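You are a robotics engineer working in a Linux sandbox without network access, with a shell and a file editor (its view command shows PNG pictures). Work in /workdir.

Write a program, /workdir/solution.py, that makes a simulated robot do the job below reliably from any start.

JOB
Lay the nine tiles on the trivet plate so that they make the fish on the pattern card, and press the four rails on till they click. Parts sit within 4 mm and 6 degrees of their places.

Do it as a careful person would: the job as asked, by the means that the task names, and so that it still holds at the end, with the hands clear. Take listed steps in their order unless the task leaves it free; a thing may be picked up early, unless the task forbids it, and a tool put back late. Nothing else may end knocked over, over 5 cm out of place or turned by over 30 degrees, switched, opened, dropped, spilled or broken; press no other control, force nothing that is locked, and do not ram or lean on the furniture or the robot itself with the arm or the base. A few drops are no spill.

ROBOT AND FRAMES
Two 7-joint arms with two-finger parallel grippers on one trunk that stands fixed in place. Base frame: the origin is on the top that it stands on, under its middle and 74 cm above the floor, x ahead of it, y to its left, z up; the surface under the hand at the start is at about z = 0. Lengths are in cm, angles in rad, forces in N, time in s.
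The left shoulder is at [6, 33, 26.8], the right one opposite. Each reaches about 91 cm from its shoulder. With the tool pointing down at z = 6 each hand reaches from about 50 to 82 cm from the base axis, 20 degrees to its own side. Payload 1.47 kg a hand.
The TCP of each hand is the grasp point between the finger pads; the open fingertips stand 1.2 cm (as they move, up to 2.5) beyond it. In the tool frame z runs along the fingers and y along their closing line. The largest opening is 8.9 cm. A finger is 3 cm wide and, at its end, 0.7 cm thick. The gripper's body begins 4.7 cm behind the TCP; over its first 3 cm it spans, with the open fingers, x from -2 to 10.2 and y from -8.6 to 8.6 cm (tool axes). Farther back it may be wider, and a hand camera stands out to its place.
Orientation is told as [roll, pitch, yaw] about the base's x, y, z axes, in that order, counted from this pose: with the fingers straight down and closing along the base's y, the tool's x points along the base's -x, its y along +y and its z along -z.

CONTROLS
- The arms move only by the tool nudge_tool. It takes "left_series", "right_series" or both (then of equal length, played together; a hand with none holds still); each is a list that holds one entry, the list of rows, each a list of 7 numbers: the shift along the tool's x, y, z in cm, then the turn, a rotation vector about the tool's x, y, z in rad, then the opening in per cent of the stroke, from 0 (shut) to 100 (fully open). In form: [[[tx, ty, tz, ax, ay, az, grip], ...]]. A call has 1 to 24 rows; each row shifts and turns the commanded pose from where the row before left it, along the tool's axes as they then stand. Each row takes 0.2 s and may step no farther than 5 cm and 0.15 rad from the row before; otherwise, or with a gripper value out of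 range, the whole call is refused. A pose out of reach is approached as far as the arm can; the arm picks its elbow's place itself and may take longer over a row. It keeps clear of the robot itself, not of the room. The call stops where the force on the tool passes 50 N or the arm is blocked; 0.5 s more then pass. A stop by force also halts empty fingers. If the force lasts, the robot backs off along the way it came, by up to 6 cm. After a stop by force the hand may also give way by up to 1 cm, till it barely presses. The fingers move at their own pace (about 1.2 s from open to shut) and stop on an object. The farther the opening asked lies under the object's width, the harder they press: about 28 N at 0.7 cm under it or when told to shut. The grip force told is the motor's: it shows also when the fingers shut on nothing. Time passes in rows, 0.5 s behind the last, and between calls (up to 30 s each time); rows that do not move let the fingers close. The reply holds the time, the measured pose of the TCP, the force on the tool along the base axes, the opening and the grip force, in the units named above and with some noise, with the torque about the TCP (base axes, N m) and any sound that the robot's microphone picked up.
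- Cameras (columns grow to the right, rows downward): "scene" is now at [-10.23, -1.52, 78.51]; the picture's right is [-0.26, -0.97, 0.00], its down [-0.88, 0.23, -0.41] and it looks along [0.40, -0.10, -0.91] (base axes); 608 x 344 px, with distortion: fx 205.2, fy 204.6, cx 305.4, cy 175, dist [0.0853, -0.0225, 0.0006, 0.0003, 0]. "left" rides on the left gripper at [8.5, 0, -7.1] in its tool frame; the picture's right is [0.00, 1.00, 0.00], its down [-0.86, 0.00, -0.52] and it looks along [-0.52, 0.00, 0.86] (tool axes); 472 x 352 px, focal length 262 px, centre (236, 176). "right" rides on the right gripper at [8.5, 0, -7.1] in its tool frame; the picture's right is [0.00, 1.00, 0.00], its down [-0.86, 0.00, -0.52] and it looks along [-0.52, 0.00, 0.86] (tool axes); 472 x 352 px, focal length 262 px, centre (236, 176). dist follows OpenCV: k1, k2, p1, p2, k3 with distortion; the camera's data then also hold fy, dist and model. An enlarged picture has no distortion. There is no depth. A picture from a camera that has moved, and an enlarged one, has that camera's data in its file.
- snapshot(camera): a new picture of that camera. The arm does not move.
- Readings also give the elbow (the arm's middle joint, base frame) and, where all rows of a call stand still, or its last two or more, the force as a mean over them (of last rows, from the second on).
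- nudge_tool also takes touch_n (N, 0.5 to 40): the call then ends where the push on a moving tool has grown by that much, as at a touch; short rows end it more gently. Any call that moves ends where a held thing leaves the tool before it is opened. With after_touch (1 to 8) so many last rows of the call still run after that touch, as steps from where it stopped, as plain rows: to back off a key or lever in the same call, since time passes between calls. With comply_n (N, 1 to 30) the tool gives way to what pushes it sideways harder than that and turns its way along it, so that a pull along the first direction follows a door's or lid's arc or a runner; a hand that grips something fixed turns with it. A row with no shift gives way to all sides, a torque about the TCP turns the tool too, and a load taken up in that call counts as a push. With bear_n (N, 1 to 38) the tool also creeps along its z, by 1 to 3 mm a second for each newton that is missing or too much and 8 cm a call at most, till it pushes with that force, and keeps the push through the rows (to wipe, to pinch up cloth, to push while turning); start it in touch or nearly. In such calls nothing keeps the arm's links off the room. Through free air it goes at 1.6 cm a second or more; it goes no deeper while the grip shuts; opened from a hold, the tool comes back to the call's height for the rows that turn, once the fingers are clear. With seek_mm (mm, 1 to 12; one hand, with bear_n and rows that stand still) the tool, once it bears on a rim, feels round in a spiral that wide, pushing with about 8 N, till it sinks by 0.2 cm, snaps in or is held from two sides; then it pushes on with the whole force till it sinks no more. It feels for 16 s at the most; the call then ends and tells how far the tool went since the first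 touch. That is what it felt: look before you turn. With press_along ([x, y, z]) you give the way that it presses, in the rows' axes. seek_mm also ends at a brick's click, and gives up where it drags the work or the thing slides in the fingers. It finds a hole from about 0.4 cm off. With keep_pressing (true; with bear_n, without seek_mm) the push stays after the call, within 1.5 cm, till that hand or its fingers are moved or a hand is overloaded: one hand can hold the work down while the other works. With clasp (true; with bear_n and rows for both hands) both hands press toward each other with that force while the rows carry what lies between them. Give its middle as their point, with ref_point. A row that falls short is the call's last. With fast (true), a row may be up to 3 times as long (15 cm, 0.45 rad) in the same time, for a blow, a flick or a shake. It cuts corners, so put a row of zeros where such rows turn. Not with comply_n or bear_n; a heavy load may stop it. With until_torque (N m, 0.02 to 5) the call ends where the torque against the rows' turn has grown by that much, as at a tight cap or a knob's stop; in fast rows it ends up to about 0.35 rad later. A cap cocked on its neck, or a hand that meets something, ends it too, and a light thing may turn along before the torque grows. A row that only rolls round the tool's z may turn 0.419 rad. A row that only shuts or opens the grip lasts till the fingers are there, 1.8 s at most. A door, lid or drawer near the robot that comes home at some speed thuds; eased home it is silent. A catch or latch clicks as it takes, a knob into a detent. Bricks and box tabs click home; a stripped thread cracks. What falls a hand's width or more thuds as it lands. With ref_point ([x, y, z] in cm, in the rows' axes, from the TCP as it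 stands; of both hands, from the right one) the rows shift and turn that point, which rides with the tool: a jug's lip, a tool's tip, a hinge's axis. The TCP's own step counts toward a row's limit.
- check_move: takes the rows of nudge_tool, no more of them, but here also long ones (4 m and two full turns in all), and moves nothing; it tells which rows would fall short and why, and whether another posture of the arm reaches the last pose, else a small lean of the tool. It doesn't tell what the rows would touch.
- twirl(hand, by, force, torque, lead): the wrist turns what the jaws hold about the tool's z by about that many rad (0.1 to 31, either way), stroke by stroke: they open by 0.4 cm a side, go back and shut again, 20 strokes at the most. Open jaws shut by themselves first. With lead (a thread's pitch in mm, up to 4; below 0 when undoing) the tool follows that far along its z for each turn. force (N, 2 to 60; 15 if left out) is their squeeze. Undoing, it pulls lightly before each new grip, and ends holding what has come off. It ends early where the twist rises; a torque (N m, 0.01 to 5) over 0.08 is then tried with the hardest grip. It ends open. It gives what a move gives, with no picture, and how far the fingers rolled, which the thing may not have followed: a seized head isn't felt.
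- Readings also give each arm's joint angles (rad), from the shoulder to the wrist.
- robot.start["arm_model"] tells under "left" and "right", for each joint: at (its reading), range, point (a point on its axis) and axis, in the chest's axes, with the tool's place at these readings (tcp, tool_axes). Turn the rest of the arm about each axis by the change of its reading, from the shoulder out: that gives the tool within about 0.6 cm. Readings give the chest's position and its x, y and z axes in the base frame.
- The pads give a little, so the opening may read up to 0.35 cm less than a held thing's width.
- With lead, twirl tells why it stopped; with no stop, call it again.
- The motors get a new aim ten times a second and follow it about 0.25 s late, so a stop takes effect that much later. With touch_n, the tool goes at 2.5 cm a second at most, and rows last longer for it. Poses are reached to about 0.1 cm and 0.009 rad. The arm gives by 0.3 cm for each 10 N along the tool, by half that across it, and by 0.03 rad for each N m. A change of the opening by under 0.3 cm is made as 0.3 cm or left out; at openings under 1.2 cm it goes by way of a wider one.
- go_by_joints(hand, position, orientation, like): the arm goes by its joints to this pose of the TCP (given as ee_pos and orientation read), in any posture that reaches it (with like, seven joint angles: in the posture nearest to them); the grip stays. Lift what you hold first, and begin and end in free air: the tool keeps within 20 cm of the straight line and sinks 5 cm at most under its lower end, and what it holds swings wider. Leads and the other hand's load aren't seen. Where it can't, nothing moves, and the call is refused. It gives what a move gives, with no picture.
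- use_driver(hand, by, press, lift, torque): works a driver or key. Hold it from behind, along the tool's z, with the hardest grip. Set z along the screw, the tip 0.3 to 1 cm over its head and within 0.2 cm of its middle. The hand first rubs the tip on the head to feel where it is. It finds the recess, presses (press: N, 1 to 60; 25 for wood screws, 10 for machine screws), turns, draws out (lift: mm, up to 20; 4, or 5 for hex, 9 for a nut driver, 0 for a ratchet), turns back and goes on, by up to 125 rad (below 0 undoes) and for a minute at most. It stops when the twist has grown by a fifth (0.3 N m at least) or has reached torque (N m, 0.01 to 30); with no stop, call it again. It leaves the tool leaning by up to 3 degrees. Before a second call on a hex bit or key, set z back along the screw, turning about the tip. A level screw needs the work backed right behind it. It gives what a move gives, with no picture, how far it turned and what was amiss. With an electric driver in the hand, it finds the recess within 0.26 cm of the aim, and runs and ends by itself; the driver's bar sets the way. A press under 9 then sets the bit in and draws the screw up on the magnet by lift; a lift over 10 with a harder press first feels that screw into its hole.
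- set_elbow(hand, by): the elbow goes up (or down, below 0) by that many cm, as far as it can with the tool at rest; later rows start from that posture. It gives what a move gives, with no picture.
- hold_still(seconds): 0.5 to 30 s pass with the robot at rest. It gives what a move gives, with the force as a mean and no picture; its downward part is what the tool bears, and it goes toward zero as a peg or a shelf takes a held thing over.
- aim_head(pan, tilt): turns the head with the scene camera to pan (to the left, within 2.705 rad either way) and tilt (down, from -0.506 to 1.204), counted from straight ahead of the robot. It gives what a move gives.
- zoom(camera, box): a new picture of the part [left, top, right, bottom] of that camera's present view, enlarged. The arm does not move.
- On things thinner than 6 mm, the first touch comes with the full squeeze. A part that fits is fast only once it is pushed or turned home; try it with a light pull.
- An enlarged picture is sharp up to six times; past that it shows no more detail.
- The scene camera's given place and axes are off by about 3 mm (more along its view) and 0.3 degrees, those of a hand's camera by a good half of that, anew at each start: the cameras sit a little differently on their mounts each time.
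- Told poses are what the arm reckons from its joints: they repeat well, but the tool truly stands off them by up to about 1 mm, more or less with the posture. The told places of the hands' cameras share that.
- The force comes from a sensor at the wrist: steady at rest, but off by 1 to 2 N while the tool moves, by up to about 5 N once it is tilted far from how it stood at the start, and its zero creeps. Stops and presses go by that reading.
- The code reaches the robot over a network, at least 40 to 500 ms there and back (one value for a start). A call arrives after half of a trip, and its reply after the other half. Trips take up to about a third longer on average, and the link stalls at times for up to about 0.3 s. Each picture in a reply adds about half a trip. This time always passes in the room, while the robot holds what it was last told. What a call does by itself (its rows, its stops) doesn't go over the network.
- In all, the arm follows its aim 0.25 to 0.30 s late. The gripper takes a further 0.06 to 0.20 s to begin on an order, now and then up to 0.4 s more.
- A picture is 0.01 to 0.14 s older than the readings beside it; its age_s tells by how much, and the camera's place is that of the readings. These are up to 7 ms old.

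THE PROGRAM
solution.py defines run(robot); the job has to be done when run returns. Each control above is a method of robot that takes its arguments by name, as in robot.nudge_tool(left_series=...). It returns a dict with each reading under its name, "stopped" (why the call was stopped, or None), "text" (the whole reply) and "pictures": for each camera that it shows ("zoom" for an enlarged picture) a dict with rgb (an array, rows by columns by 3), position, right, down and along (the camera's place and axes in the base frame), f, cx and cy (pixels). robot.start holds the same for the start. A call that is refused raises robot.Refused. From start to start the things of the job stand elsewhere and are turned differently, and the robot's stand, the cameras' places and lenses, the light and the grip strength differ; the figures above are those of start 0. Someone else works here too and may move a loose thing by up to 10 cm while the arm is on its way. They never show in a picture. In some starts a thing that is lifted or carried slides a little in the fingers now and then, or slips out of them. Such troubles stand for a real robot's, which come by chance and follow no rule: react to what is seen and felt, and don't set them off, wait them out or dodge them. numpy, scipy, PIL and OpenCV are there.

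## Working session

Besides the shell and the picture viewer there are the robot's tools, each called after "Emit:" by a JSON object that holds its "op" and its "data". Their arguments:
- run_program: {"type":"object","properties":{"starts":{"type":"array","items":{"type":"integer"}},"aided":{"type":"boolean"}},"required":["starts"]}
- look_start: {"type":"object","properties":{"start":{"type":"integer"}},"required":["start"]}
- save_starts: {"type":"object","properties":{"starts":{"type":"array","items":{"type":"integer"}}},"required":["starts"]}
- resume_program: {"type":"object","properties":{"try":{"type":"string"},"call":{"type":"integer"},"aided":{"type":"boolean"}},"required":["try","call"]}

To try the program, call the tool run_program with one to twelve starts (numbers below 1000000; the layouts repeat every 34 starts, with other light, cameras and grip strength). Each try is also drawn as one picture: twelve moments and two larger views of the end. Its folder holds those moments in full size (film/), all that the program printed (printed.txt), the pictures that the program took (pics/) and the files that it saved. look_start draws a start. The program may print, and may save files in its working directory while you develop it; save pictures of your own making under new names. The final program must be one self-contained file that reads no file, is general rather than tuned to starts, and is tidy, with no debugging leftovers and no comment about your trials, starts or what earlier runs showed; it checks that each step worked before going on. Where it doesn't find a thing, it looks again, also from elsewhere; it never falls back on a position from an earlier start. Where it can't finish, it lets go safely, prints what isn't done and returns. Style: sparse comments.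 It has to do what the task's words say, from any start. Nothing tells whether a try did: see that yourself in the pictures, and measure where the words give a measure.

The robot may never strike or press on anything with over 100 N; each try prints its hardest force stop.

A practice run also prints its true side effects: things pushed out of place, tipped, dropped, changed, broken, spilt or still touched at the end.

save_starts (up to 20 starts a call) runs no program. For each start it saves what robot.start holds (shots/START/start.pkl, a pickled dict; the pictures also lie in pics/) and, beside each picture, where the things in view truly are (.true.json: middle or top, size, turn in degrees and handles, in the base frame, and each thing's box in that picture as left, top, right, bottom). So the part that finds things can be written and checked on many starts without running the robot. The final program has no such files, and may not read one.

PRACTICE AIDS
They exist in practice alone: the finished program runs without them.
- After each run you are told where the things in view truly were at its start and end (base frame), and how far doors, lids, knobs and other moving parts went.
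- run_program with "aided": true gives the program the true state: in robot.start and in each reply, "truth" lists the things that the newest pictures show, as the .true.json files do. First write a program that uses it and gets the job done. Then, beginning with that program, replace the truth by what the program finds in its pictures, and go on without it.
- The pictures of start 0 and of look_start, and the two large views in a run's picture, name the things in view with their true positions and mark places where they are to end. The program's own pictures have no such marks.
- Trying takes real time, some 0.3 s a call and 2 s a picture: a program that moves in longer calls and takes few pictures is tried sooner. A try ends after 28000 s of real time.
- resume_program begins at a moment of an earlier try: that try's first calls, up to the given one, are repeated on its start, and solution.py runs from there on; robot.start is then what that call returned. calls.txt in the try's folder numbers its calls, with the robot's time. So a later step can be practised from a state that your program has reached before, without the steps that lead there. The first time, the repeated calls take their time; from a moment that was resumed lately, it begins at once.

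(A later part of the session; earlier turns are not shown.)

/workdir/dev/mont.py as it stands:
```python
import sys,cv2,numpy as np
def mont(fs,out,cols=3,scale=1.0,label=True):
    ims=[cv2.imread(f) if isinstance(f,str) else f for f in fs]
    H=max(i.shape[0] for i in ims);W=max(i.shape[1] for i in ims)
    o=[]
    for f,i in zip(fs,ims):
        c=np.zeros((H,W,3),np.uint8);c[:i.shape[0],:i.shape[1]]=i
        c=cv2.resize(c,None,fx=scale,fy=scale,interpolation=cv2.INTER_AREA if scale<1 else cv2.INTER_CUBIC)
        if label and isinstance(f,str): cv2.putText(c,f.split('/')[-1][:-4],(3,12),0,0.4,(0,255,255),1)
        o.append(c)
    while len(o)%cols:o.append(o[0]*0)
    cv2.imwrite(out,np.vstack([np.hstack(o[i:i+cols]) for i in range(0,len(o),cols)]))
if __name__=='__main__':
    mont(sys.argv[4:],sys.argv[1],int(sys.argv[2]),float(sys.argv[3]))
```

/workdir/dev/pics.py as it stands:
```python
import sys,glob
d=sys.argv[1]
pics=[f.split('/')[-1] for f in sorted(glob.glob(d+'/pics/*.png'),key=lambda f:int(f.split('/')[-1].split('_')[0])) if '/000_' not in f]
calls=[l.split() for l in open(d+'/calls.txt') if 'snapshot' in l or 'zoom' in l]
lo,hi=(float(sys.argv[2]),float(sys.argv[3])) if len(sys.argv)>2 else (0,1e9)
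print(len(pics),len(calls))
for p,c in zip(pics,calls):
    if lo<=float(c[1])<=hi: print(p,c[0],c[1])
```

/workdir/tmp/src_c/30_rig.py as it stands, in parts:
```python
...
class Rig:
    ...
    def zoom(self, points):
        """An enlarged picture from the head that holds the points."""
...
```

```bash
cd /workdir && cat dev/log.py; grep -vE "DEV (plate|chart|held|press|strays)" runs/041_start77/dev.log | cut -c1-170 | head -75; grep -h "force stops" -r runs/*/printed.txt | head; grep -hE "stopped|short " runs/04*/dev.log | cut -c1-200 | grep -v "rail" | head
```

```text
_print = print


def print(*a):
    with open("dev.log", "a") as f:
        _print(*a, file=f)
    if not str(a[0]).startswith("DEV"):
        _print(*a)


_run = run


def run(robot):
    import traceback
    try:
        _run(robot)
    except Exception as e:
        print("DEV", traceback.format_exc())
        _print("CRASH", repr(e))
DEV head survey 13 True lacks [] [0, 0, 1, 1]
DEV plan tile 5 [ 21.4 -20.1   1.2] ('left', 0.2, 7.4, 0) t 17.2
DEV mount left 4 [ 0.0895  0.1254  0.0033 -0.0014 -0.0033 -0.0005] [ 40.119 -16.11   -0.927]
DEV refind [ 0.03  0.07 -0.  ] 0.0 [0. 0.]
DEV gripped 5.0 21.8 [-0.03 -0.02  0.  ] depth 0.9
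DEV lowered 0.02
DEV plan tile 2 [10.9 -4.9  1.2] ('right', 9.1, -0.1, 0) t 67.5
DEV STAGING [ 30.  -30.    3.1] right 5.5 2.1 0.5 [-1.1  0.   1.8]
DEV mount right 4 [ 8.050e-02 -1.890e-02  1.647e-01  1.500e-03 -0.000e+00  1.000e-04] [ 39.991 -16.156  -0.923]
DEV refind [-0.05  0.04 -0.  ] 0.01 [0. 0.]
DEV gripped 5.0 21.9 [ 0.06 -0.05 -0.05] depth 0.51
DEV plan tile 2 [ 30.  -30.    1.2] ('left', 0.7, 4.8, 0) t 110.6
DEV refind [0.19 0.04 0.  ] 0.0 [0. 0.]
DEV gripped 5.0 22.0 [-0.   -0.02  0.03] depth 0.87
DEV carry stopped stopped in row 9 (left hand): the held thing left the tool; the commanded pose is now the measured one [ 44.  -13.1   5.6]
Setback: tile 2 is not in the fingers.
DEV SETBACK tile 2 is not in the fingers 136.4 
DEV found tile 2 [ 44.4 -13.1   2.1] [0. 0.] 
DEV head survey 13 True lacks [] [0, 0, 1, 1]
DEV plan tile 4 [ 54.8 -41.    1.2] ('right', 0.6, 7.4, 0) t 146.8
DEV refind [-0.31  0.06 -0.  ] 0.0 [0. 0.]
DEV gripped 5.0 21.7 [ 0.06 -0.04 -0.03] depth 0.93
DEV carry stopped stopped in row 5 (right hand): the held thing left the tool; the commanded pose is now the measured one [ 52.4 -37.5   5.7]
Setback: tile 4 is not in the fingers.
DEV SETBACK tile 4 is not in the fingers 165.3 
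DEV found tile 4 [ 54.7 -40.8   1.2] [0. 0.] 
DEV head survey 13 True lacks [] [0, 0, 1, 1]
DEV plan tile 4 [ 54.7 -40.8   1.2] ('right', 0.5, 7.4, 0) t 175.2
DEV refind [-0.06  0.03 -0.  ] 0.0 [0. 0.]
DEV gripped 5.0 21.9 [-0.01  0.08 -0.03] depth 0.93
DEV lowered 0.05
DEV plan tile 6 [ 59.8 -21.4   1.2] ('right', 2.6, 2.7, 0) t 207.6
DEV refind [-0.28 -0.06 -0.  ] 0.0 [0. 0.]
DEV gripped 5.0 21.3 [-0.05  0.    0.07] depth 0.83
DEV lowered -0.0
DEV plan tile 8 [9.4 7.7 1.2] ('right', 8.5, 0.1, 0) t 237.8
DEV STAGING [ 54. -42.   2.] right 4.8 1.9 0.25 [-0.  -0.6  1.7]
DEV refind [-0.   -0.08 -0.  ] 0.0 [0. 0.]
DEV gripped 5.0 21.4 [ 0.   -0.01  0.02] depth 0.58
DEV plan tile 8 [ 54.  -42.    1.2] ('right', 0.7, 7.4, 0) t 264.6
DEV refind [ 0.08 -0.03 -0.  ] 0.0 [0. 0.]
DEV gripped 5.0 22.0 [-0.    0.05  0.06] depth 0.84
DEV lowered 0.01
DEV plan tile 1 [ 42.6 -51.9   1.2] ('right', 1.5, 5.7, 0) t 298.0
DEV refind [-0.3   0.14  0.  ] 0.0 [0. 0.]
DEV gripped 5.0 21.7 [0.05 0.01 0.01] depth 0.69
DEV lowered 0.65
DEV plan tile 3 [25.1 -5.8  1.2] ('left', 1.1, 5.6, 0) t 330.3
DEV refind [ 0.02 -0.   -0.  ] 0.0 [0. 0.]
DEV gripped 5.0 21.7 [-0.   -0.    0.07] depth 0.63
DEV lowered 0.62
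DEV plan tile 7 [ 33.6 -38.7   1.2] ('right', 1.8, 6.7, 0) t 369.2
DEV refind [-0.2   0.14 -0.  ] 0.0 [0. 0.]
DEV gripped 5.0 21.9 [-0.05  0.06  0.02] depth 0.68
DEV lowered 0.66
DEV plan tile 9 [ 22.7 -35.    1.2] ('left', 4.7, 2.4, 0) t 402.4
DEV refind [-0.    0.24 -0.  ] 0.0 [0. 0.]
DEV gripped 5.0 21.3 [ 0.05 -0.05 -0.06] depth 0.76
DEV lowered 0.75
DEV PUSH tile 4 left [-1.  0.] excess 0.12 aim -0.02 0.0 2.8 room 0.48 cam out False
DEV pushed [0.5 0.6] -0.05 None [0.3, 0.4, 0.7]
DEV PUSH tile 1 left [-1.  0.] excess 0.17 aim -0.02 0.0 2.8 room 0.48 cam out False
DEV pushed [-0.5  0.5] 0.04 None [0.3, 0.0, 0.7]
DEV PUSH tile 7 left [-1.  0.] excess 0.15 aim -0.02 0.0 2.8 room 0.48 cam out False
DEV pushed [1.2 0.1] -0.03 None [-0.2, 0.4, 0.5]
DEV plan a short rail [27.5 12.6  1.2] ('right', 1.2, 5.5, 0) t 501.8
DEV refind [-0.06 -0.14  0.  ] 0.0 [0. 0.]
DEV gripped 2.12 21.0 [ 0.06 -0.04  0.06] depth 0.64
DEV MISPLACE found 9 0.5 525.5
DEV lowered 0.7 0.09 0 0 [0.6, -0.8, 0.5]
DEV BARE a short rail [-8.75        0.          1.57079633]
DEV found a short rail [33.6 -7.7  2.3] [0. 0.] ON EDGE
DEV head survey 13 True lacks [] [0, 1, 1, 0]
DEV plan a short rail [33.6 -7.7  2.3] None t 540.5
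DEV STAGING [ 30.  -42.    4.5] right 1.7 4.9 0.0 [0.  0.  1.6]
DEV carry stopped stopped in row 18 (right hand): the held thing left the tool; the commanded pose is now the measured one [ 26.7 -17.6   5.8]
DEV carry stopped stopped in row 6 (right hand): the held thing left the tool; the commanded pose is now the measured one [34.5 18.3  5.8]
DEV carry stopped stopped in row 9 (left hand): the held thing left the tool; the commanded pose is now the measured one [29.  -5.2  6.1]
DEV short stopped in row 9 (left hand): the force on the tool changed by as much as was asked; the commanded pose now lies on the row's line, as far along as the tool got [ 0.07 -0.01  0.58] [0.2, 0.5
DEV carry stopped stopped in row 7 (right hand): the held thing left the tool; the commanded pose is now the measured one [29.4  6.6  6.2]
DEV carry stopped stopped in row 5 (left hand): the held thing left the tool; the commanded pose is now the measured one [26.2 -9.5  6.2]
DEV carry stopped stopped in row 5 (left hand): the held thing left the tool; the commanded pose is now the measured one [25.8 -1.6  6.2]
DEV carry stopped stopped in row 6 (left hand): the held thing left the tool; the commanded pose is now the measured one [31.5  1.1  5.7]
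DEV carry stopped stopped in row 4 (left hand): the held thing left the tool; the commanded pose is now the measured one [39.5 19.4  5.8]
DEV carry stopped stopped in row 6 (left hand): the held thing left the tool; the commanded pose is now the measured one [41.3 -4.6  6.2]
```

```bash
cd /workdir && python dev/pics.py runs/041_start119 1180 1300 | grep -v zoom
```

```text
407 407
671_left.png 615 1188.9
673_left.png 617 1191.5
676_left.png 620 1199.2
678_left.png 622 1208.4
691_right.png 634 1235.4
694_right.png 637 1240.8
698_scene.png 641 1248.7
710_right.png 653 1258.4
712_right.png 655 1260.8
714_right.png 657 1263.6
718_right.png 661 1271.0
720_right.png 663 1273.7
723_right.png 666 1279.3
726_right.png 669 1283.6
729_right.png 672 1288.5
731_right.png 674 1291.2
733_right.png 676 1294.0
```

```bash
cd /workdir && d=runs/041_start119/pics; python dev/mont.py tmp/m.png 3 1.2 $d/676_left.png $d/691_right.png $d/694_right.png $d/710_right.png $d/712_right.png $d/714_right.png; sed -n 618,636p runs/041_start119/calls.txt | tr '\n' ';'
```

```text
618 1195.1 s nudge_tool;619 1198.8 s go_by_joints;620 1199.2 s snapshot;621 1208.1 s go_by_joints;622 1208.4 s snapshot;623 1210.6 s nudge_tool;624 1211.9 s nudge_tool;625 1215.2 s nudge_tool;626 1220.5 s nudge_tool;627 1222.0 s nudge_tool;628 1223.9 s nudge_tool;629 1226.0 s go_by_joints;630 1228.0 s go_by_joints;631 1229.9 s nudge_tool;632 1232.6 s go_by_joints;633 1235.0 s go_by_joints;634 1235.4 s snapshot;635 1237.8 s nudge_tool;636 1240.5 s go_by_joints;
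```

View /workdir/tmp/m.png

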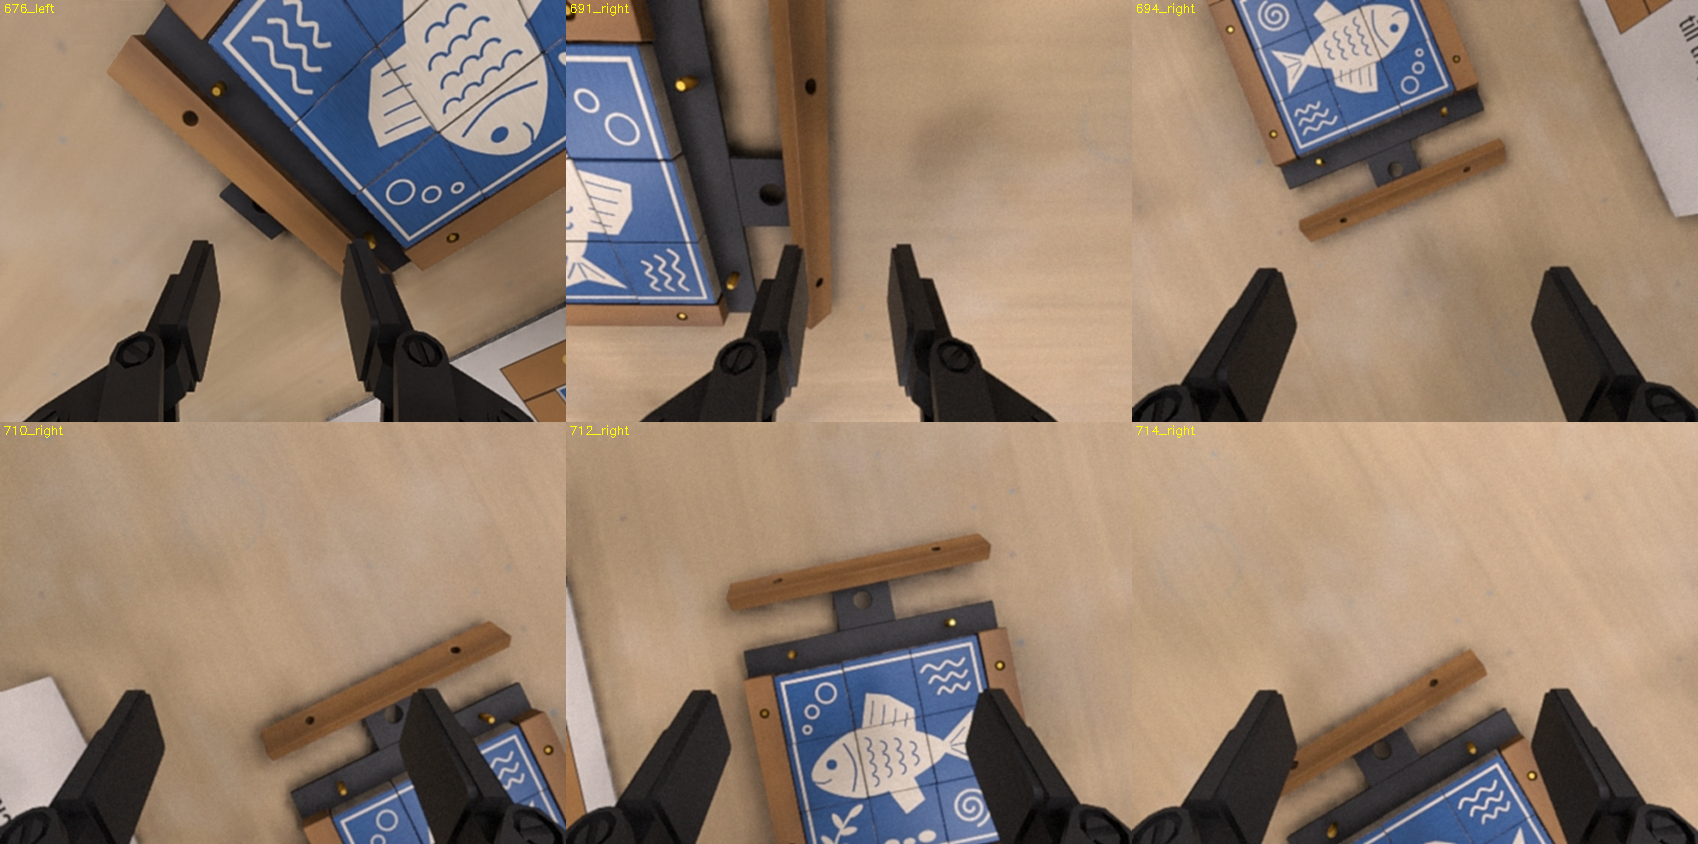

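```bash
cd /workdir && for s in 77 121; do echo == $s; grep -E "DEV (press|rocked|heard|tile level|CENTRE)" runs/041_start$s/dev.log | cut -c1-150; done; grep -hE "tile level" runs/03*/dev.log runs/04*/dev.log | wc -l;  grep -hE "DEV press" runs/03*/dev.log runs/04*/dev.log | awk '{print $3}' | sort -n | uniq -c
```

```text
== 77
DEV press 8 -0.01 0.02 [0.1, -2.8, 6.9] None
DEV press 16 -0.01 0.02 [-1.4, -3.4, 15.4] None
DEV press 24 -0.01 0.01 [-1.3, -3.0, 22.6] None
DEV press 30 -0.01 0.01 [-1.9, -0.7, 27.5] None
DEV press 36 -0.01 0.01 [-0.8, -0.9, 32.8] None
DEV tile level 0.0 0.01
DEV press 8 0.11 0.1 [-0.8, -0.9, 6.7] None
DEV heard snap nudge_tool 671.2
DEV press 16 0.11 0.02 [-2.8, -1.9, 14.8] snap
DEV press 24 0.11 0.01 [-2.4, -1.3, 23.1] None
DEV rocked 0.15 0.33 0.51 [0.7, 0.0, -0.2] None
DEV rocked -0.15 -0.23 0.12 [-1.9, -1.7, 6.4] None
DEV press 8 0.78 0.12 [-2.2, -2.0, 6.6] None
DEV press 16 0.78 0.11 [-2.6, -1.6, 15.0] None
DEV heard snap nudge_tool 729.8
DEV press 24 0.78 -0.02 [-3.4, -1.6, 24.0] snap
DEV press 8 0.14 0.13 [-1.4, -1.7, 8.1] None
DEV press 16 0.14 0.12 [-1.3, -0.4, 13.9] None
DEV heard snap nudge_tool 848.5
DEV press 24 0.14 0.02 [-1.5, -2.1, 20.5] snap
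== 121
DEV rocked 0.15 0.12 1.15 [-1.0, 2.3, 7.1] None
DEV rocked -0.15 -0.08 1.13 [0.1, -1.7, 5.5] None
DEV rocked 0.3 0.24 1.16 [0.2, 2.1, 5.6] None
DEV rocked -0.3 -0.12 1.17 [-0.1, -2.8, 6.0] None
DEV rocked 0.45 0.35 1.17 [-1.5, 1.2, 6.3] None
DEV rocked -0.45 -0.4 1.17 [-0.5, -1.8, 4.4] None
DEV press 8 0.13 0.11 [-1.3, 0.0, 7.2] None
DEV heard snap nudge_tool 554.3
DEV press 16 0.13 -0.02 [-2.7, -0.2, 13.7] snap
DEV press 24 0.13 -0.02 [-3.7, -1.0, 21.8] None
DEV press 8 0.15 0.14 [-0.8, 1.5, 6.4] None
DEV press 16 0.15 0.12 [-1.9, 3.7, 14.4] None
DEV heard snap nudge_tool 636.2
DEV press 24 0.15 0.02 [-3.6, 4.5, 23.0] snap
DEV press 8 0.12 0.11 [-1.9, 0.3, 6.6] None
DEV press 16 0.12 0.09 [-4.4, 0.4, 14.0] None
DEV heard snap nudge_tool 846.1
DEV press 24 0.12 -0.01 [-2.9, 1.2, 19.6] snap
DEV press 8 0.04 0.02 [-1.7, 3.8, 8.0] None
DEV press 16 0.04 0.02 [-1.1, 2.3, 13.6] None
DEV press 24 0.04 0.02 [-1.6, 3.6, 23.2] None
DEV press 30 0.04 0.01 [-1.5, 2.6, 28.7] None
DEV press 36 0.04 0.01 [-1.0, 1.6, 33.2] None
DEV tile level 0.01 0.01
19
    141 8
    141 16
    141 24
     22 30
     19 36
```

```bash
cd /workdir && for f in runs/03*/dev.log runs/04*/dev.log; do grep -B9 "tile level" $f | grep -E "press 8 |heard|tile level|eased|lowered" | cut -c1-60 | tr '\n' '|' | sed "s/DEV //g; s#^#$(basename $(dirname $f)) #; s/$/\n/"; done; awk '$2>575 && $2<630' runs/041_start77/calls.txt | tr '\n' ';'
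```

```text
037_start112 lowered 1.12 0.1 0 0 [-0.7, 0.2, 0.7]|eased 0.7 out/along [0.4 0.3] [-3.2, -0.6, 8.4] None|press 8 0.79 0.79 [-0.4, -1.7, 6.1] None|tile level 0.0 0.65|press 8 0.8 0.77 [-0.6, -1.7, 6.1] None|tile level -0.01 0.66|
037_start84 lowered 0.74 0.1 0 0 [0.0, 0.2, -0.2]|press 8 0.77 0.74 [-1.2, -2.0, 7.7] None|tile level -0.05 0.62|
040_start111 lowered 0.67 0.07 0 0 [-1.0, 0.4, 1.0]|press 8 0.01 0.01 [-3.6, 0.1, 8.0] None|tile level 0.0 0.0|lowered 0.83 0.1 0 0 [-0.4, 0.0, 0.5]|press 8 0.09 0.07 [-2.1, 2.5, 8.5] None|tile level 0.08 0.06|
040_start116 lowered 0.58 0.06 0 0 [0.2, 0.2, 0.6]|press 8 -0.04 -0.04 [-0.1, -1.3, 7.3] None|tile level -0.04 -0.05|
040_start119 lowered 0.97 0.06 0 0 [-0.5, -0.2, 0.0]|eased 0.74 out/along [ 0.4 -0.3] [0.8, -0.9, 6.8] None|press 8 0.03 0.02 [-1.3, -1.5, 8.4] None|tile level 0.0 0.01|
040_start121 lowered 0.72 0.1 0 0 [-1.5, 1.0, 1.6]|press 8 0.01 0.0 [-3.0, 0.0, 6.5] None|tile level -0.02 -0.01|
040_start99 lowered 0.7 0.06 0 0 [-0.1, 0.3, 0.3]|press 8 0.0 0.0 [-1.2, -0.2, 7.7] None|tile level -0.02 -0.01|lowered 0.63 0.1 0 0 [0.1, 0.1, 0.1]|press 8 -0.01 -0.02 [-1.5, 3.4, 8.1] None|tile level -0.01 -0.03|
041_start113 lowered 0.67 0.06 0 0 [-0.2, -0.1, -0.6]|press 8 -0.03 -0.01 [-1.3, 2.0, 7.8] None|tile level -0.03 -0.02|
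041_start116 lowered 0.7 0.1 0 0 [-0.4, -0.1, 0.9]|press 8 0.0 0.0 [-1.5, 1.3, 7.8] None|tile level -0.02 -0.01|
041_start118 lowered 0.47 0.07 0 0 [-0.8, 0.4, 0.7]|press 8 -0.05 -0.06 [-2.6, -0.1, 7.5] None|tile level -0.04 -0.07|
041_start121 eased 0.73 out/along [-0.1  0.6] [-0.2, -0.2, 6.2] None|press 8 0.04 0.02 [-1.7, 3.8, 8.0] None|tile level 0.01 0.01|
041_start77 lowered 0.93 0.07 0 0 [0.5, -0.4, 0.0]|eased 0.65 out/along [0.1 0.1] [-0.7, -0.5, 6.7] None|press 8 -0.01 0.02 [0.1, -2.8, 6.9] None|tile level 0.0 0.01|
041_start84 lowered 0.67 0.06 0 0 [0.1, 0.0, 0.2]|press 8 -0.04 -0.04 [-1.4, 0.0, 7.6] None|tile level -0.02 -0.05|lowered 0.7 0.1 0 0 [-1.2, -0.5, 0.6]|press 8 -0.04 -0.04 [-1.4, -1.4, 6.5] None|tile level -0.02 -0.05|lowered 0.69 0.1 0.03 0.1 [-0.1, 0.0, 0.5]|press 8 -0.02 -0.03 [-1.5, 2.0, 8.2] None|tile level -0.04 -0.04|eased 0.66 out/along [-0.1  0.1] [-0.1, -0.9, 5.8] None|press 8 -0.03 -0.03 [-0.8, 0.7, 6.1] None|tile level -0.02 -0.04|
322 576.1 s nudge_tool;323 578.2 s nudge_tool;324 583.8 s nudge_tool;325 586.3 s nudge_tool;326 586.5 s snapshot;327 587.9 s nudge_tool;328 590.0 s nudge_tool;329 592.2 s nudge_tool;330 593.8 s nudge_tool;331 594.9 s nudge_tool;332 596.8 s nudge_tool;333 598.0 s go_by_joints;334 598.2 s snapshot;335 601.3 s nudge_tool;336 602.5 s go_by_joints;337 603.5 s nudge_tool;338 607.0 s nudge_tool;339 608.7 s nudge_tool;340 610.5 s nudge_tool;341 612.1 s nudge_tool;342 613.9 s nudge_tool;343 615.6 s nudge_tool;344 616.8 s nudge_tool;345 617.9 s nudge_tool;346 619.0 s go_by_joints;347 619.9 s nudge_tool;348 623.4 s nudge_tool;349 624.7 s nudge_tool;350 625.6 s nudge_tool;351 627.7 s nudge_tool;352 628.9 s go_by_joints;353 629.1 s snapshot;
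```

```bash
cd /workdir && awk '/plan a short/{p=1} p' runs/041_start84/dev.log | grep -vE "DEV (plate|chart|strays|pushed|head survey|PUSH)|^Setback|press (16|24|30|36).*None" | cut -c1-130 | head -120
```

```text
DEV plan a short rail [47.5 48.   1.2] ('left', 1.1, 7.8, 0) t 701.8
DEV refind [ 0.46 -0.04  0.  ] 0.0 [0. 0.]
DEV gripped 2.08 24.2 [0.03 0.01 0.12] depth 0.58
DEV carry stopped stopped in row 19 (left hand): the held thing left the tool; the commanded pose is now the measured one [39.1 35
DEV SETBACK a short rail is not in the fingers 719.7 
DEV found a short rail [40.3 36.1  2.3] [0. 0.] ON EDGE
DEV plan a short rail [40.3 36.1  2.3] None t 754.4
DEV STAGING [27.   0.   4.8] left 0.5 6.1 0.0 [0.  0.  1.6]
DEV refind [-0.11 -0.03 -0.24] 0.0 [0. 0.]
DEV gripped 1.2 27.9 [ 0.05 -0.03 -0.05] depth 0.95
DEV plan a short rail [28.6  0.1  1.2] ('left', 1.3, 7.8, 0) t 782.7
DEV refind [-0.42 -0.06  0.  ] 0.0 [0. 0.]
DEV gripped 2.08 23.9 [ 0.06  0.07 -0.04] depth 0.74
DEV carry stopped stopped in row 6 (left hand): the held thing left the tool; the commanded pose is now the measured one [30.1  6.
DEV SETBACK a short rail is not in the fingers 795.4 
DEV found a short rail [29.2  2.9  2.3] [0. 0.] ON EDGE
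DEV plan a short rail [29.2  2.9  2.3] None t 846.6
DEV STAGING [27.   0.   1.6] right 0.1 8.5 0.0 [0.  0.  1.6]
DEV refind [-0.17 -0.02 -0.19] 0.0 [0. 0.]
DEV gripped 1.2 20.1 [ 0.02 -0.04  0.09] depth 0.81
DEV plan a short rail [28.6  0.   1.2] ('left', 1.3, 7.8, 0) t 883.6
DEV refind [-0.19 -0.23  0.  ] 0.0 [0. 0.]
DEV gripped 2.08 19.7 [ 0.04 -0.02  0.01] depth 0.69
DEV held 1.0 [0.04 0.   0.  ] [-0.1  0.4  0.1] [-1.1 -0.1]
DEV lowered 0.67 0.06 0 0 [0.1, 0.0, 0.2]
DEV press 8 -0.04 -0.04 [-1.4, 0.0, 7.6] None
DEV tile level -0.02 -0.05
DEV plan a short rail [49.4 -0.4  1.2] ('left', 2.9, 2.7, 0) t 960.0
DEV refind [0.2  0.08 0.  ] 0.02 [0. 0.]
DEV gripped 2.08 21.9 [0.05 0.02 0.  ] depth 0.7
DEV held 1.0 [-0.14 -0.05 -0.  ] [-0.4 -0.1  0. ] [ 0.3 -0.4]
DEV MISPLACE found 10 0.35 979.2
DEV lowered 0.7 0.1 0 0 [0.3, 0.3, 0.5]
DEV BARE a short rail [8.75       0.         1.57079633]
DEV plan a short rail [36.5 12.   1.2] ('right', 5.2, 2.4, 0) t 990.5
DEV refind [-0.1   0.04  0.  ] 0.0 [0. 0.]
DEV gripped 2.08 23.5 [ 0.03 -0.01 -0.03] depth 0.73
DEV held 1.0 [ 0.02 -0.06  0.  ] [ 0.5 -0.2 -0.3] [-0.6  0.5]
DEV lowered 0.7 0.1 0 0 [-1.2, -0.5, 0.6]
DEV press 8 -0.04 -0.04 [-1.4, -1.4, 6.5] None
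DEV tile level -0.02 -0.05
DEV plan a long rail [38.8 49.   1.2] ('left', 2.8, 4.5, 0) t 1068.0
DEV refind [0.45 0.01 0.  ] 0.01 [0. 0.]
DEV gripped 2.08 22.0 [0.03 0.   0.04] depth 0.66
DEV carry stopped stopped in row 6 (left hand): the held thing left the tool; the commanded pose is now the measured one [37.2 44.
DEV SETBACK a long rail is not in the fingers 1091.7 
DEV found a long rail [41.9 46.6  1.2] [0. 0.] 
DEV plan a long rail [41.9 46.6  1.2] ('left', 2.7, 4.5, 0) t 1103.6
DEV refind [-0.01 -0.08  0.  ] 0.0 [0. 0.]
DEV gripped 2.08 24.8 [-0.04 -0.01  0.01] depth 0.69
DEV held 0.66 [-0.03  0.05  0.  ] [0.6 0.6 0. ] [0.1 0.6]
DEV lowered 1.15 0.1 0 0 [0.2, 0.2, -0.5]
DEV held 0.66 [-0.04 -0.02 -0.  ] [ 0.   0.  -0.1] [-0.2  0. ]
DEV lowered 1.19 0.1 0.07 0 [0.5, 1.4, 0.0]
DEV held 0.69 [ 0.05  0.01 -0.  ] [-0.  0. -0.] [-0.4  0. ]
DEV lowered 1.4 0.1 -0.07 0 [-0.4, -0.2, 0.2]
DEV held 0.59 [-0.03 -0.01  0.  ] [ 0.  -0.  -0.1] [0.6 0. ]
DEV lowered 1.2 0.1 0.13 0 [0.7, 0.0, 0.2]
DEV held 0.59 [-0.    0.05 -0.  ] [-0.2 -0.2 -0. ] [ 0.4 -0.2]
DEV lowered 0.69 0.1 0.03 0.1 [-0.1, 0.0, 0.5]
DEV press 8 -0.02 -0.03 [-1.5, 2.0, 8.2] None
DEV tile level -0.04 -0.04
DEV plan a long rail [40.1 -9.9  1.2] ('left', 1.2, 5.8, 0) t 1235.2
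DEV refind [0.22 0.07 0.  ] 0.01 [0. 0.]
DEV gripped 2.08 24.1 [-0.07 -0.02  0.  ] depth 0.7
DEV held 1.0 [ 0.04  0.01 -0.  ] [-0.1 -0.1  0.1] [-1.2 -0.1]
DEV MISPLACE found 12 0.35 1254.8
DEV lowered 0.7 0.1 0 0 [0.1, -0.1, 0.0]
DEV BARE a long rail [0.         8.75       3.14159265]
DEV found a long rail [47.4 23.6  3.1] [0. 0.] ON EDGE
DEV plan a long rail [47.4 23.6  3.1] None t 1270.5
DEV STAGING [33.  -3.   1.5] left 0.4 5.0 0.0 [0.  0.  1.6]
DEV refind [-0.08 -0.83 -0.09] 0.0 [0. 0.]
DEV gripped 1.2 19.8 [-0.   -0.01 -0.05] depth 0.95
DEV plan a long rail [34.6 -3.1  1.2] ('left', 1.1, 5.8, 0) t 1316.7
DEV refind [-0.04  0.88  0.  ] 0.0 [0. 0.]
DEV gripped 2.08 24.3 [0.   0.03 0.02] depth 0.68
DEV held 1.0 [ 0.08  0.02 -0.  ] [ 0.1  0.  -0.2] [-1.2  0.1]
DEV lowered 1.12 0.1 0 0 [0.1, 0.0, 0.4]
DEV eased 0.66 out/along [-0.1  0.1] [-0.1, -0.9, 5.8] None
DEV press 8 -0.03 -0.03 [-0.8, 0.7, 6.1] None
DEV tile level -0.02 -0.04
The fish is laid and the four rails are pressed on.
```

```bash
cd /workdir && grep -l "tile level" runs/0[012]*/dev.log runs/03*/dev.log | tr '\n' ' '; echo; grep -l "ON EDGE" runs/*/dev.log | tr '\n' ' '; echo; python dev/pics.py runs/041_start84 700 1340 | grep -v zoom | tr '\n' ';'
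```

```text
runs/017_start5/dev.log runs/020_start13/dev.log runs/020_start3/dev.log runs/020_start8/dev.log runs/027_start72/dev.log runs/037_start112/dev.log runs/037_start84/dev.log 
runs/027_start72/dev.log runs/040_start111/dev.log runs/040_start113/dev.log runs/040_start116/dev.log runs/040_start121/dev.log runs/041_start116/dev.log runs/041_start121/dev.log runs/041_start46/dev.log runs/041_start77/dev.log runs/041_start84/dev.log 
136 136;386_left.png 341 702.2;389_left.png 344 708.2;400_left.png 354 729.6;404_scene.png 358 737.9;416_left.png 370 748.6;420_left.png 374 754.8;423_left.png 377 762.5;435_left.png 388 786.4;445_left.png 398 804.9;447_left.png 400 808.4;450_left.png 403 813.6;459_left.png 411 827.9;462_left.png 414 833.2;470_left.png 422 847.1;477_right.png 428 863.0;492_left.png 443 898.9;498_left.png 448 910.8;507_left.png 457 924.6;527_left.png 476 960.4;530_left.png 479 966.8;535_left.png 484 979.6;542_left.png 491 990.9;548_right.png 497 1006.4;555_right.png 503 1020.0;562_right.png 510 1031.5;582_right.png 529 1068.4;588_left.png 535 1082.7;598_left.png 545 1100.9;600_left.png 547 1104.0;603_left.png 550 1109.9;609_left.png 555 1122.7;613_left.png 559 1128.3;619_left.png 565 1136.0;623_left.png 569 1140.9;627_left.png 573 1146.2;634_left.png 580 1158.0;654_left.png 599 1194.2;657_left.png 602 1200.5;665_left.png 610 1214.9;668_left.png 613 1220.2;677_left.png 622 1235.7;680_left.png 625 1242.0;686_left.png 630 1255.2;693_left.png 637 1266.5;695_left.png 639 1270.9;698_left.png 642 1277.6;710_left.png 654 1303.0;719_left.png 662 1317.1;722_left.png 665 1323.0;727_left.png 670 1335.3;
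```

```bash
cd /workdir && d=runs/041_start84/pics; python dev/mont.py tmp/m.png 3 1.3 $d/389_left.png $d/498_left.png $d/423_left.png $d/588_left.png $d/603_left.png $d/609_left.png $d/680_left.png $d/722_left.png $d/698_left.png
```

```text
(no output)
```

View /workdir/tmp/m.png

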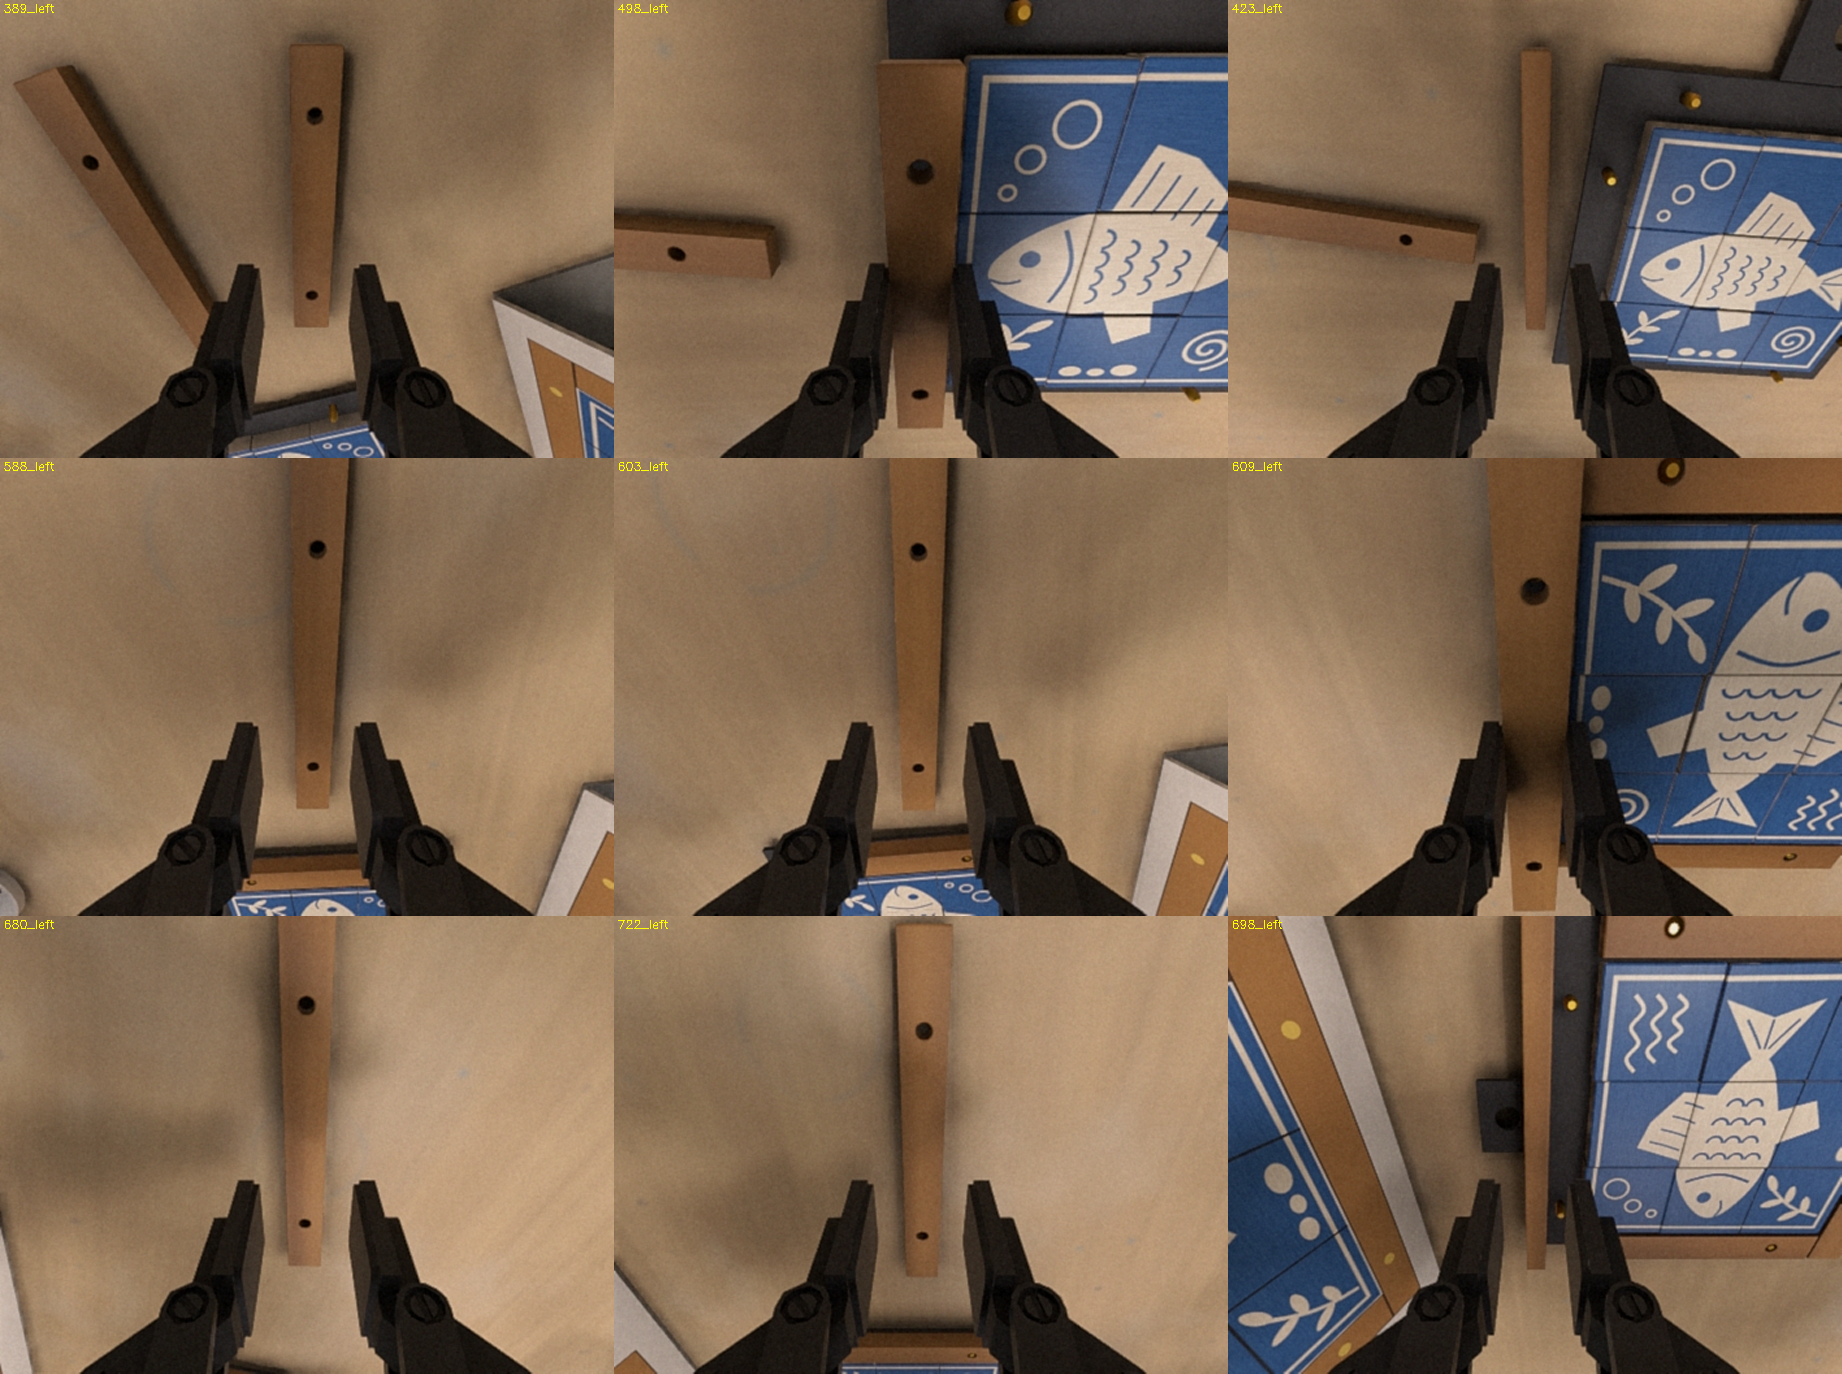

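```bash
cd /workdir && cat > solution.py <<'EOF'
def run(robot):
    for box in ([176, 20, 296, 110], [176, 90, 296, 180], [176, 180, 296, 270], [200, 60, 280, 120]):
        robot.zoom(camera="left", box=box)
EOF
```

```text
(no output)
```

Emit:
{"op": "resume_program", "data": {"try": "041_start84", "call": 344}}

```text
start 84: the program ran to its end; ended at 711 s after 4 calls; force stops 0; side effects: none; picture: runs/042_start84/film.png
truly, at the start (base frame, cm): trivet plate middle [38.9, 24.0, 1.0], turned -93.0 degrees; sgraffito tile middle [28.6, -15.1, 0.6], turned 89.0 degrees; sgraffito tile middle [16.7, 23.8, 0.6], turned -125.0 degrees; sgraffito tile middle [56.1, -9.7, 0.6], turned -23.0 degrees; sgraffito tile middle [21.3, 31.7, 0.6], turned 101.0 degrees; sgraffito tile middle [30.3, -2.9, 0.6], turned -108.0 degrees; sgraffito tile middle [18.1, 3.9, 0.6], turned -38.0 degrees; sgraffito tile middle [32.2, 49.1, 0.6], turned -84.0 degrees; long rail middle [39.2, 49.0, 0.6], turned 82.0 degrees; short rail middle [48.0, 48.0, 0.6], turned 155.0 degrees; long rail middle [40.2, -9.9, 0.6], turned -72.0 degrees; short rail middle [49.6, -0.4, 0.6], turned 3.0 degrees; pattern card middle [65.3, 17.3, 13.3], turned -89.0 degrees
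truly, at the end (base frame, cm): trivet plate middle [38.9, 24.0, 1.0], turned -93.0 degrees; sgraffito tile middle [42.5, 28.8, 1.5], turned -93.0 degrees; sgraffito tile middle [42.3, 23.8, 1.5], turned -93.0 degrees; sgraffito tile middle [41.9, 18.8, 1.5], turned -92.0 degrees; sgraffito tile middle [37.5, 29.0, 1.5], turned -93.0 degrees; sgraffito tile middle [37.3, 24.0, 1.5], turned -93.0 degrees; sgraffito tile middle [36.9, 19.0, 1.5], turned -93.0 degrees; sgraffito tile middle [32.5, 29.4, 1.5], turned -93.0 degrees; sgraffito tile middle [32.1, 24.4, 1.5], turned -93.0 degrees; sgraffito tile middle [31.9, 19.4, 1.5], turned -93.0 degrees; long rail middle [39.2, 49.0, 0.6], turned 82.0 degrees; short rail middle [48.0, 48.0, 0.6], turned 155.0 degrees; long rail middle [40.2, -9.9, 0.6], turned -72.0 degrees; short rail middle [49.6, -0.4, 0.6], turned 3.0 degrees; pattern card middle [65.3, 17.3, 13.3], turned -89.0 degrees
```

Emit:
{"op": "resume_program", "data": {"try": "041_start84", "call": 443}}

```text
start 84: the program ran to its end; ended at 903 s after 4 calls; force stops 0; side effects: none; picture: runs/043_start84/film.png
truly, at the start (base frame, cm): trivet plate middle [38.9, 24.0, 1.0], turned -93.0 degrees; sgraffito tile middle [28.6, -15.1, 0.6], turned 89.0 degrees; sgraffito tile middle [16.7, 23.8, 0.6], turned -125.0 degrees; sgraffito tile middle [56.1, -9.7, 0.6], turned -23.0 degrees; sgraffito tile middle [21.3, 31.7, 0.6], turned 101.0 degrees; sgraffito tile middle [30.3, -2.9, 0.6], turned -108.0 degrees; sgraffito tile middle [18.1, 3.9, 0.6], turned -38.0 degrees; sgraffito tile middle [32.2, 49.1, 0.6], turned -84.0 degrees; long rail middle [39.2, 49.0, 0.6], turned 82.0 degrees; short rail middle [48.0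, 48.0, 0.6], turned 155.0 degrees; long rail middle [40.2, -9.9, 0.6], turned -72.0 degrees; short rail middle [49.6, -0.4, 0.6], turned 3.0 degrees; pattern card middle [65.3, 17.3, 13.3], turned -89.0 degrees
truly, at the end (base frame, cm): trivet plate middle [38.9, 24.0, 1.0], turned -93.0 degrees; sgraffito tile middle [42.5, 28.8, 1.5], turned -93.0 degrees; sgraffito tile middle [42.3, 23.8, 1.5], turned -93.0 degrees; sgraffito tile middle [41.9, 18.8, 1.5], turned -92.0 degrees; sgraffito tile middle [37.5, 29.0, 1.5], turned -93.0 degrees; sgraffito tile middle [37.3, 24.0, 1.5], turned -93.0 degrees; sgraffito tile middle [36.9, 19.0, 1.5], turned -93.0 degrees; sgraffito tile middle [32.5, 29.4, 1.5], turned -93.0 degrees; sgraffito tile middle [32.1, 24.4, 1.5], turned -93.0 degrees; sgraffito tile middle [31.9, 19.4, 1.5], turned -93.0 degrees; long rail middle [39.2, 49.0, 0.6], turned 82.0 degrees; short rail middle [37.6, 32.9, 1.6], turned 87.0 degrees; long rail middle [40.2, -9.9, 0.6], turned -72.0 degrees; short rail middle [49.6, -0.4, 0.6], turned 3.0 degrees; pattern card middle [65.3, 17.3, 13.3], turned -89.0 degrees
```

```bash
cd /workdir && ls runs/042_start84/pics | tail -12; python dev/mont.py tmp/m.png 2 1.3 $(ls runs/042_start84/pics/*zoom.png | tail -4)
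```

```text
392_left.json
392_left.png
393_zoom.json
393_zoom.png
394_zoom.json
394_zoom.png
395_zoom.json
395_zoom.png
396_zoom.json
396_zoom.png
```

View /workdir/tmp/m.png

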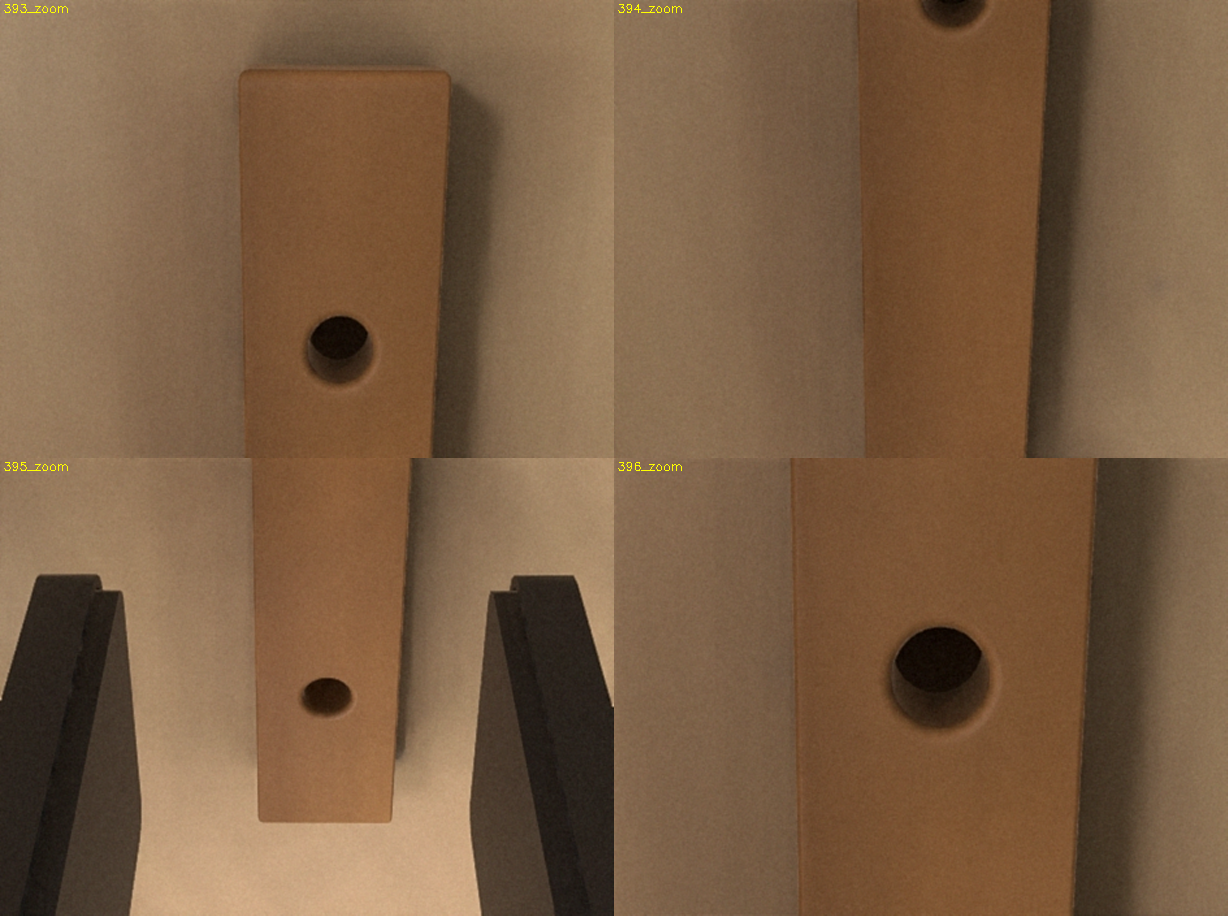

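```bash
cd /workdir && python - <<'EOF'
import cv2,numpy as np
d='runs/041_start84/pics/'
rows=[]
for names in (['535_left','686_left','389_left','588_left','680_left'],['498_left','727_left','555_right','603_left','722_left']):
    r=[]
    for n in names:
        im=cv2.imread(d+n+'.png')
        g=cv2.GaussianBlur(im[...,2].astype(np.float32),(0,0),3)[50:170,222:252]
        y,x=np.unravel_index(g.argmin(),g.shape);y+=50;x+=222
        c=cv2.resize(im[y-30:y+30,x-36:x+36],None,fx=5,fy=5,interpolation=cv2.INTER_CUBIC)
        c=np.clip(c.astype(float)*1.6,0,255).astype(np.uint8)
        cv2.putText(c,n,(3,14),0,0.5,(0,255,255));r.append(c)
    rows.append(np.hstack(r))
cv2.imwrite('tmp/m.png',np.vstack(rows))
EOF
for f in runs/02[1-9]*/dev.log runs/03*/dev.log; do echo $(grep -c "SETBACK a .* rail is not in the fingers" $f) $(grep -c "ON EDGE" $f) $(grep -c "tile level" $f); done | sort | uniq -c
```

```text
     66 0 0 0
      1 0 0 1
     13 1 0 0
      1 1 0 2
      2 2 0 0
      1 4 2 1
```

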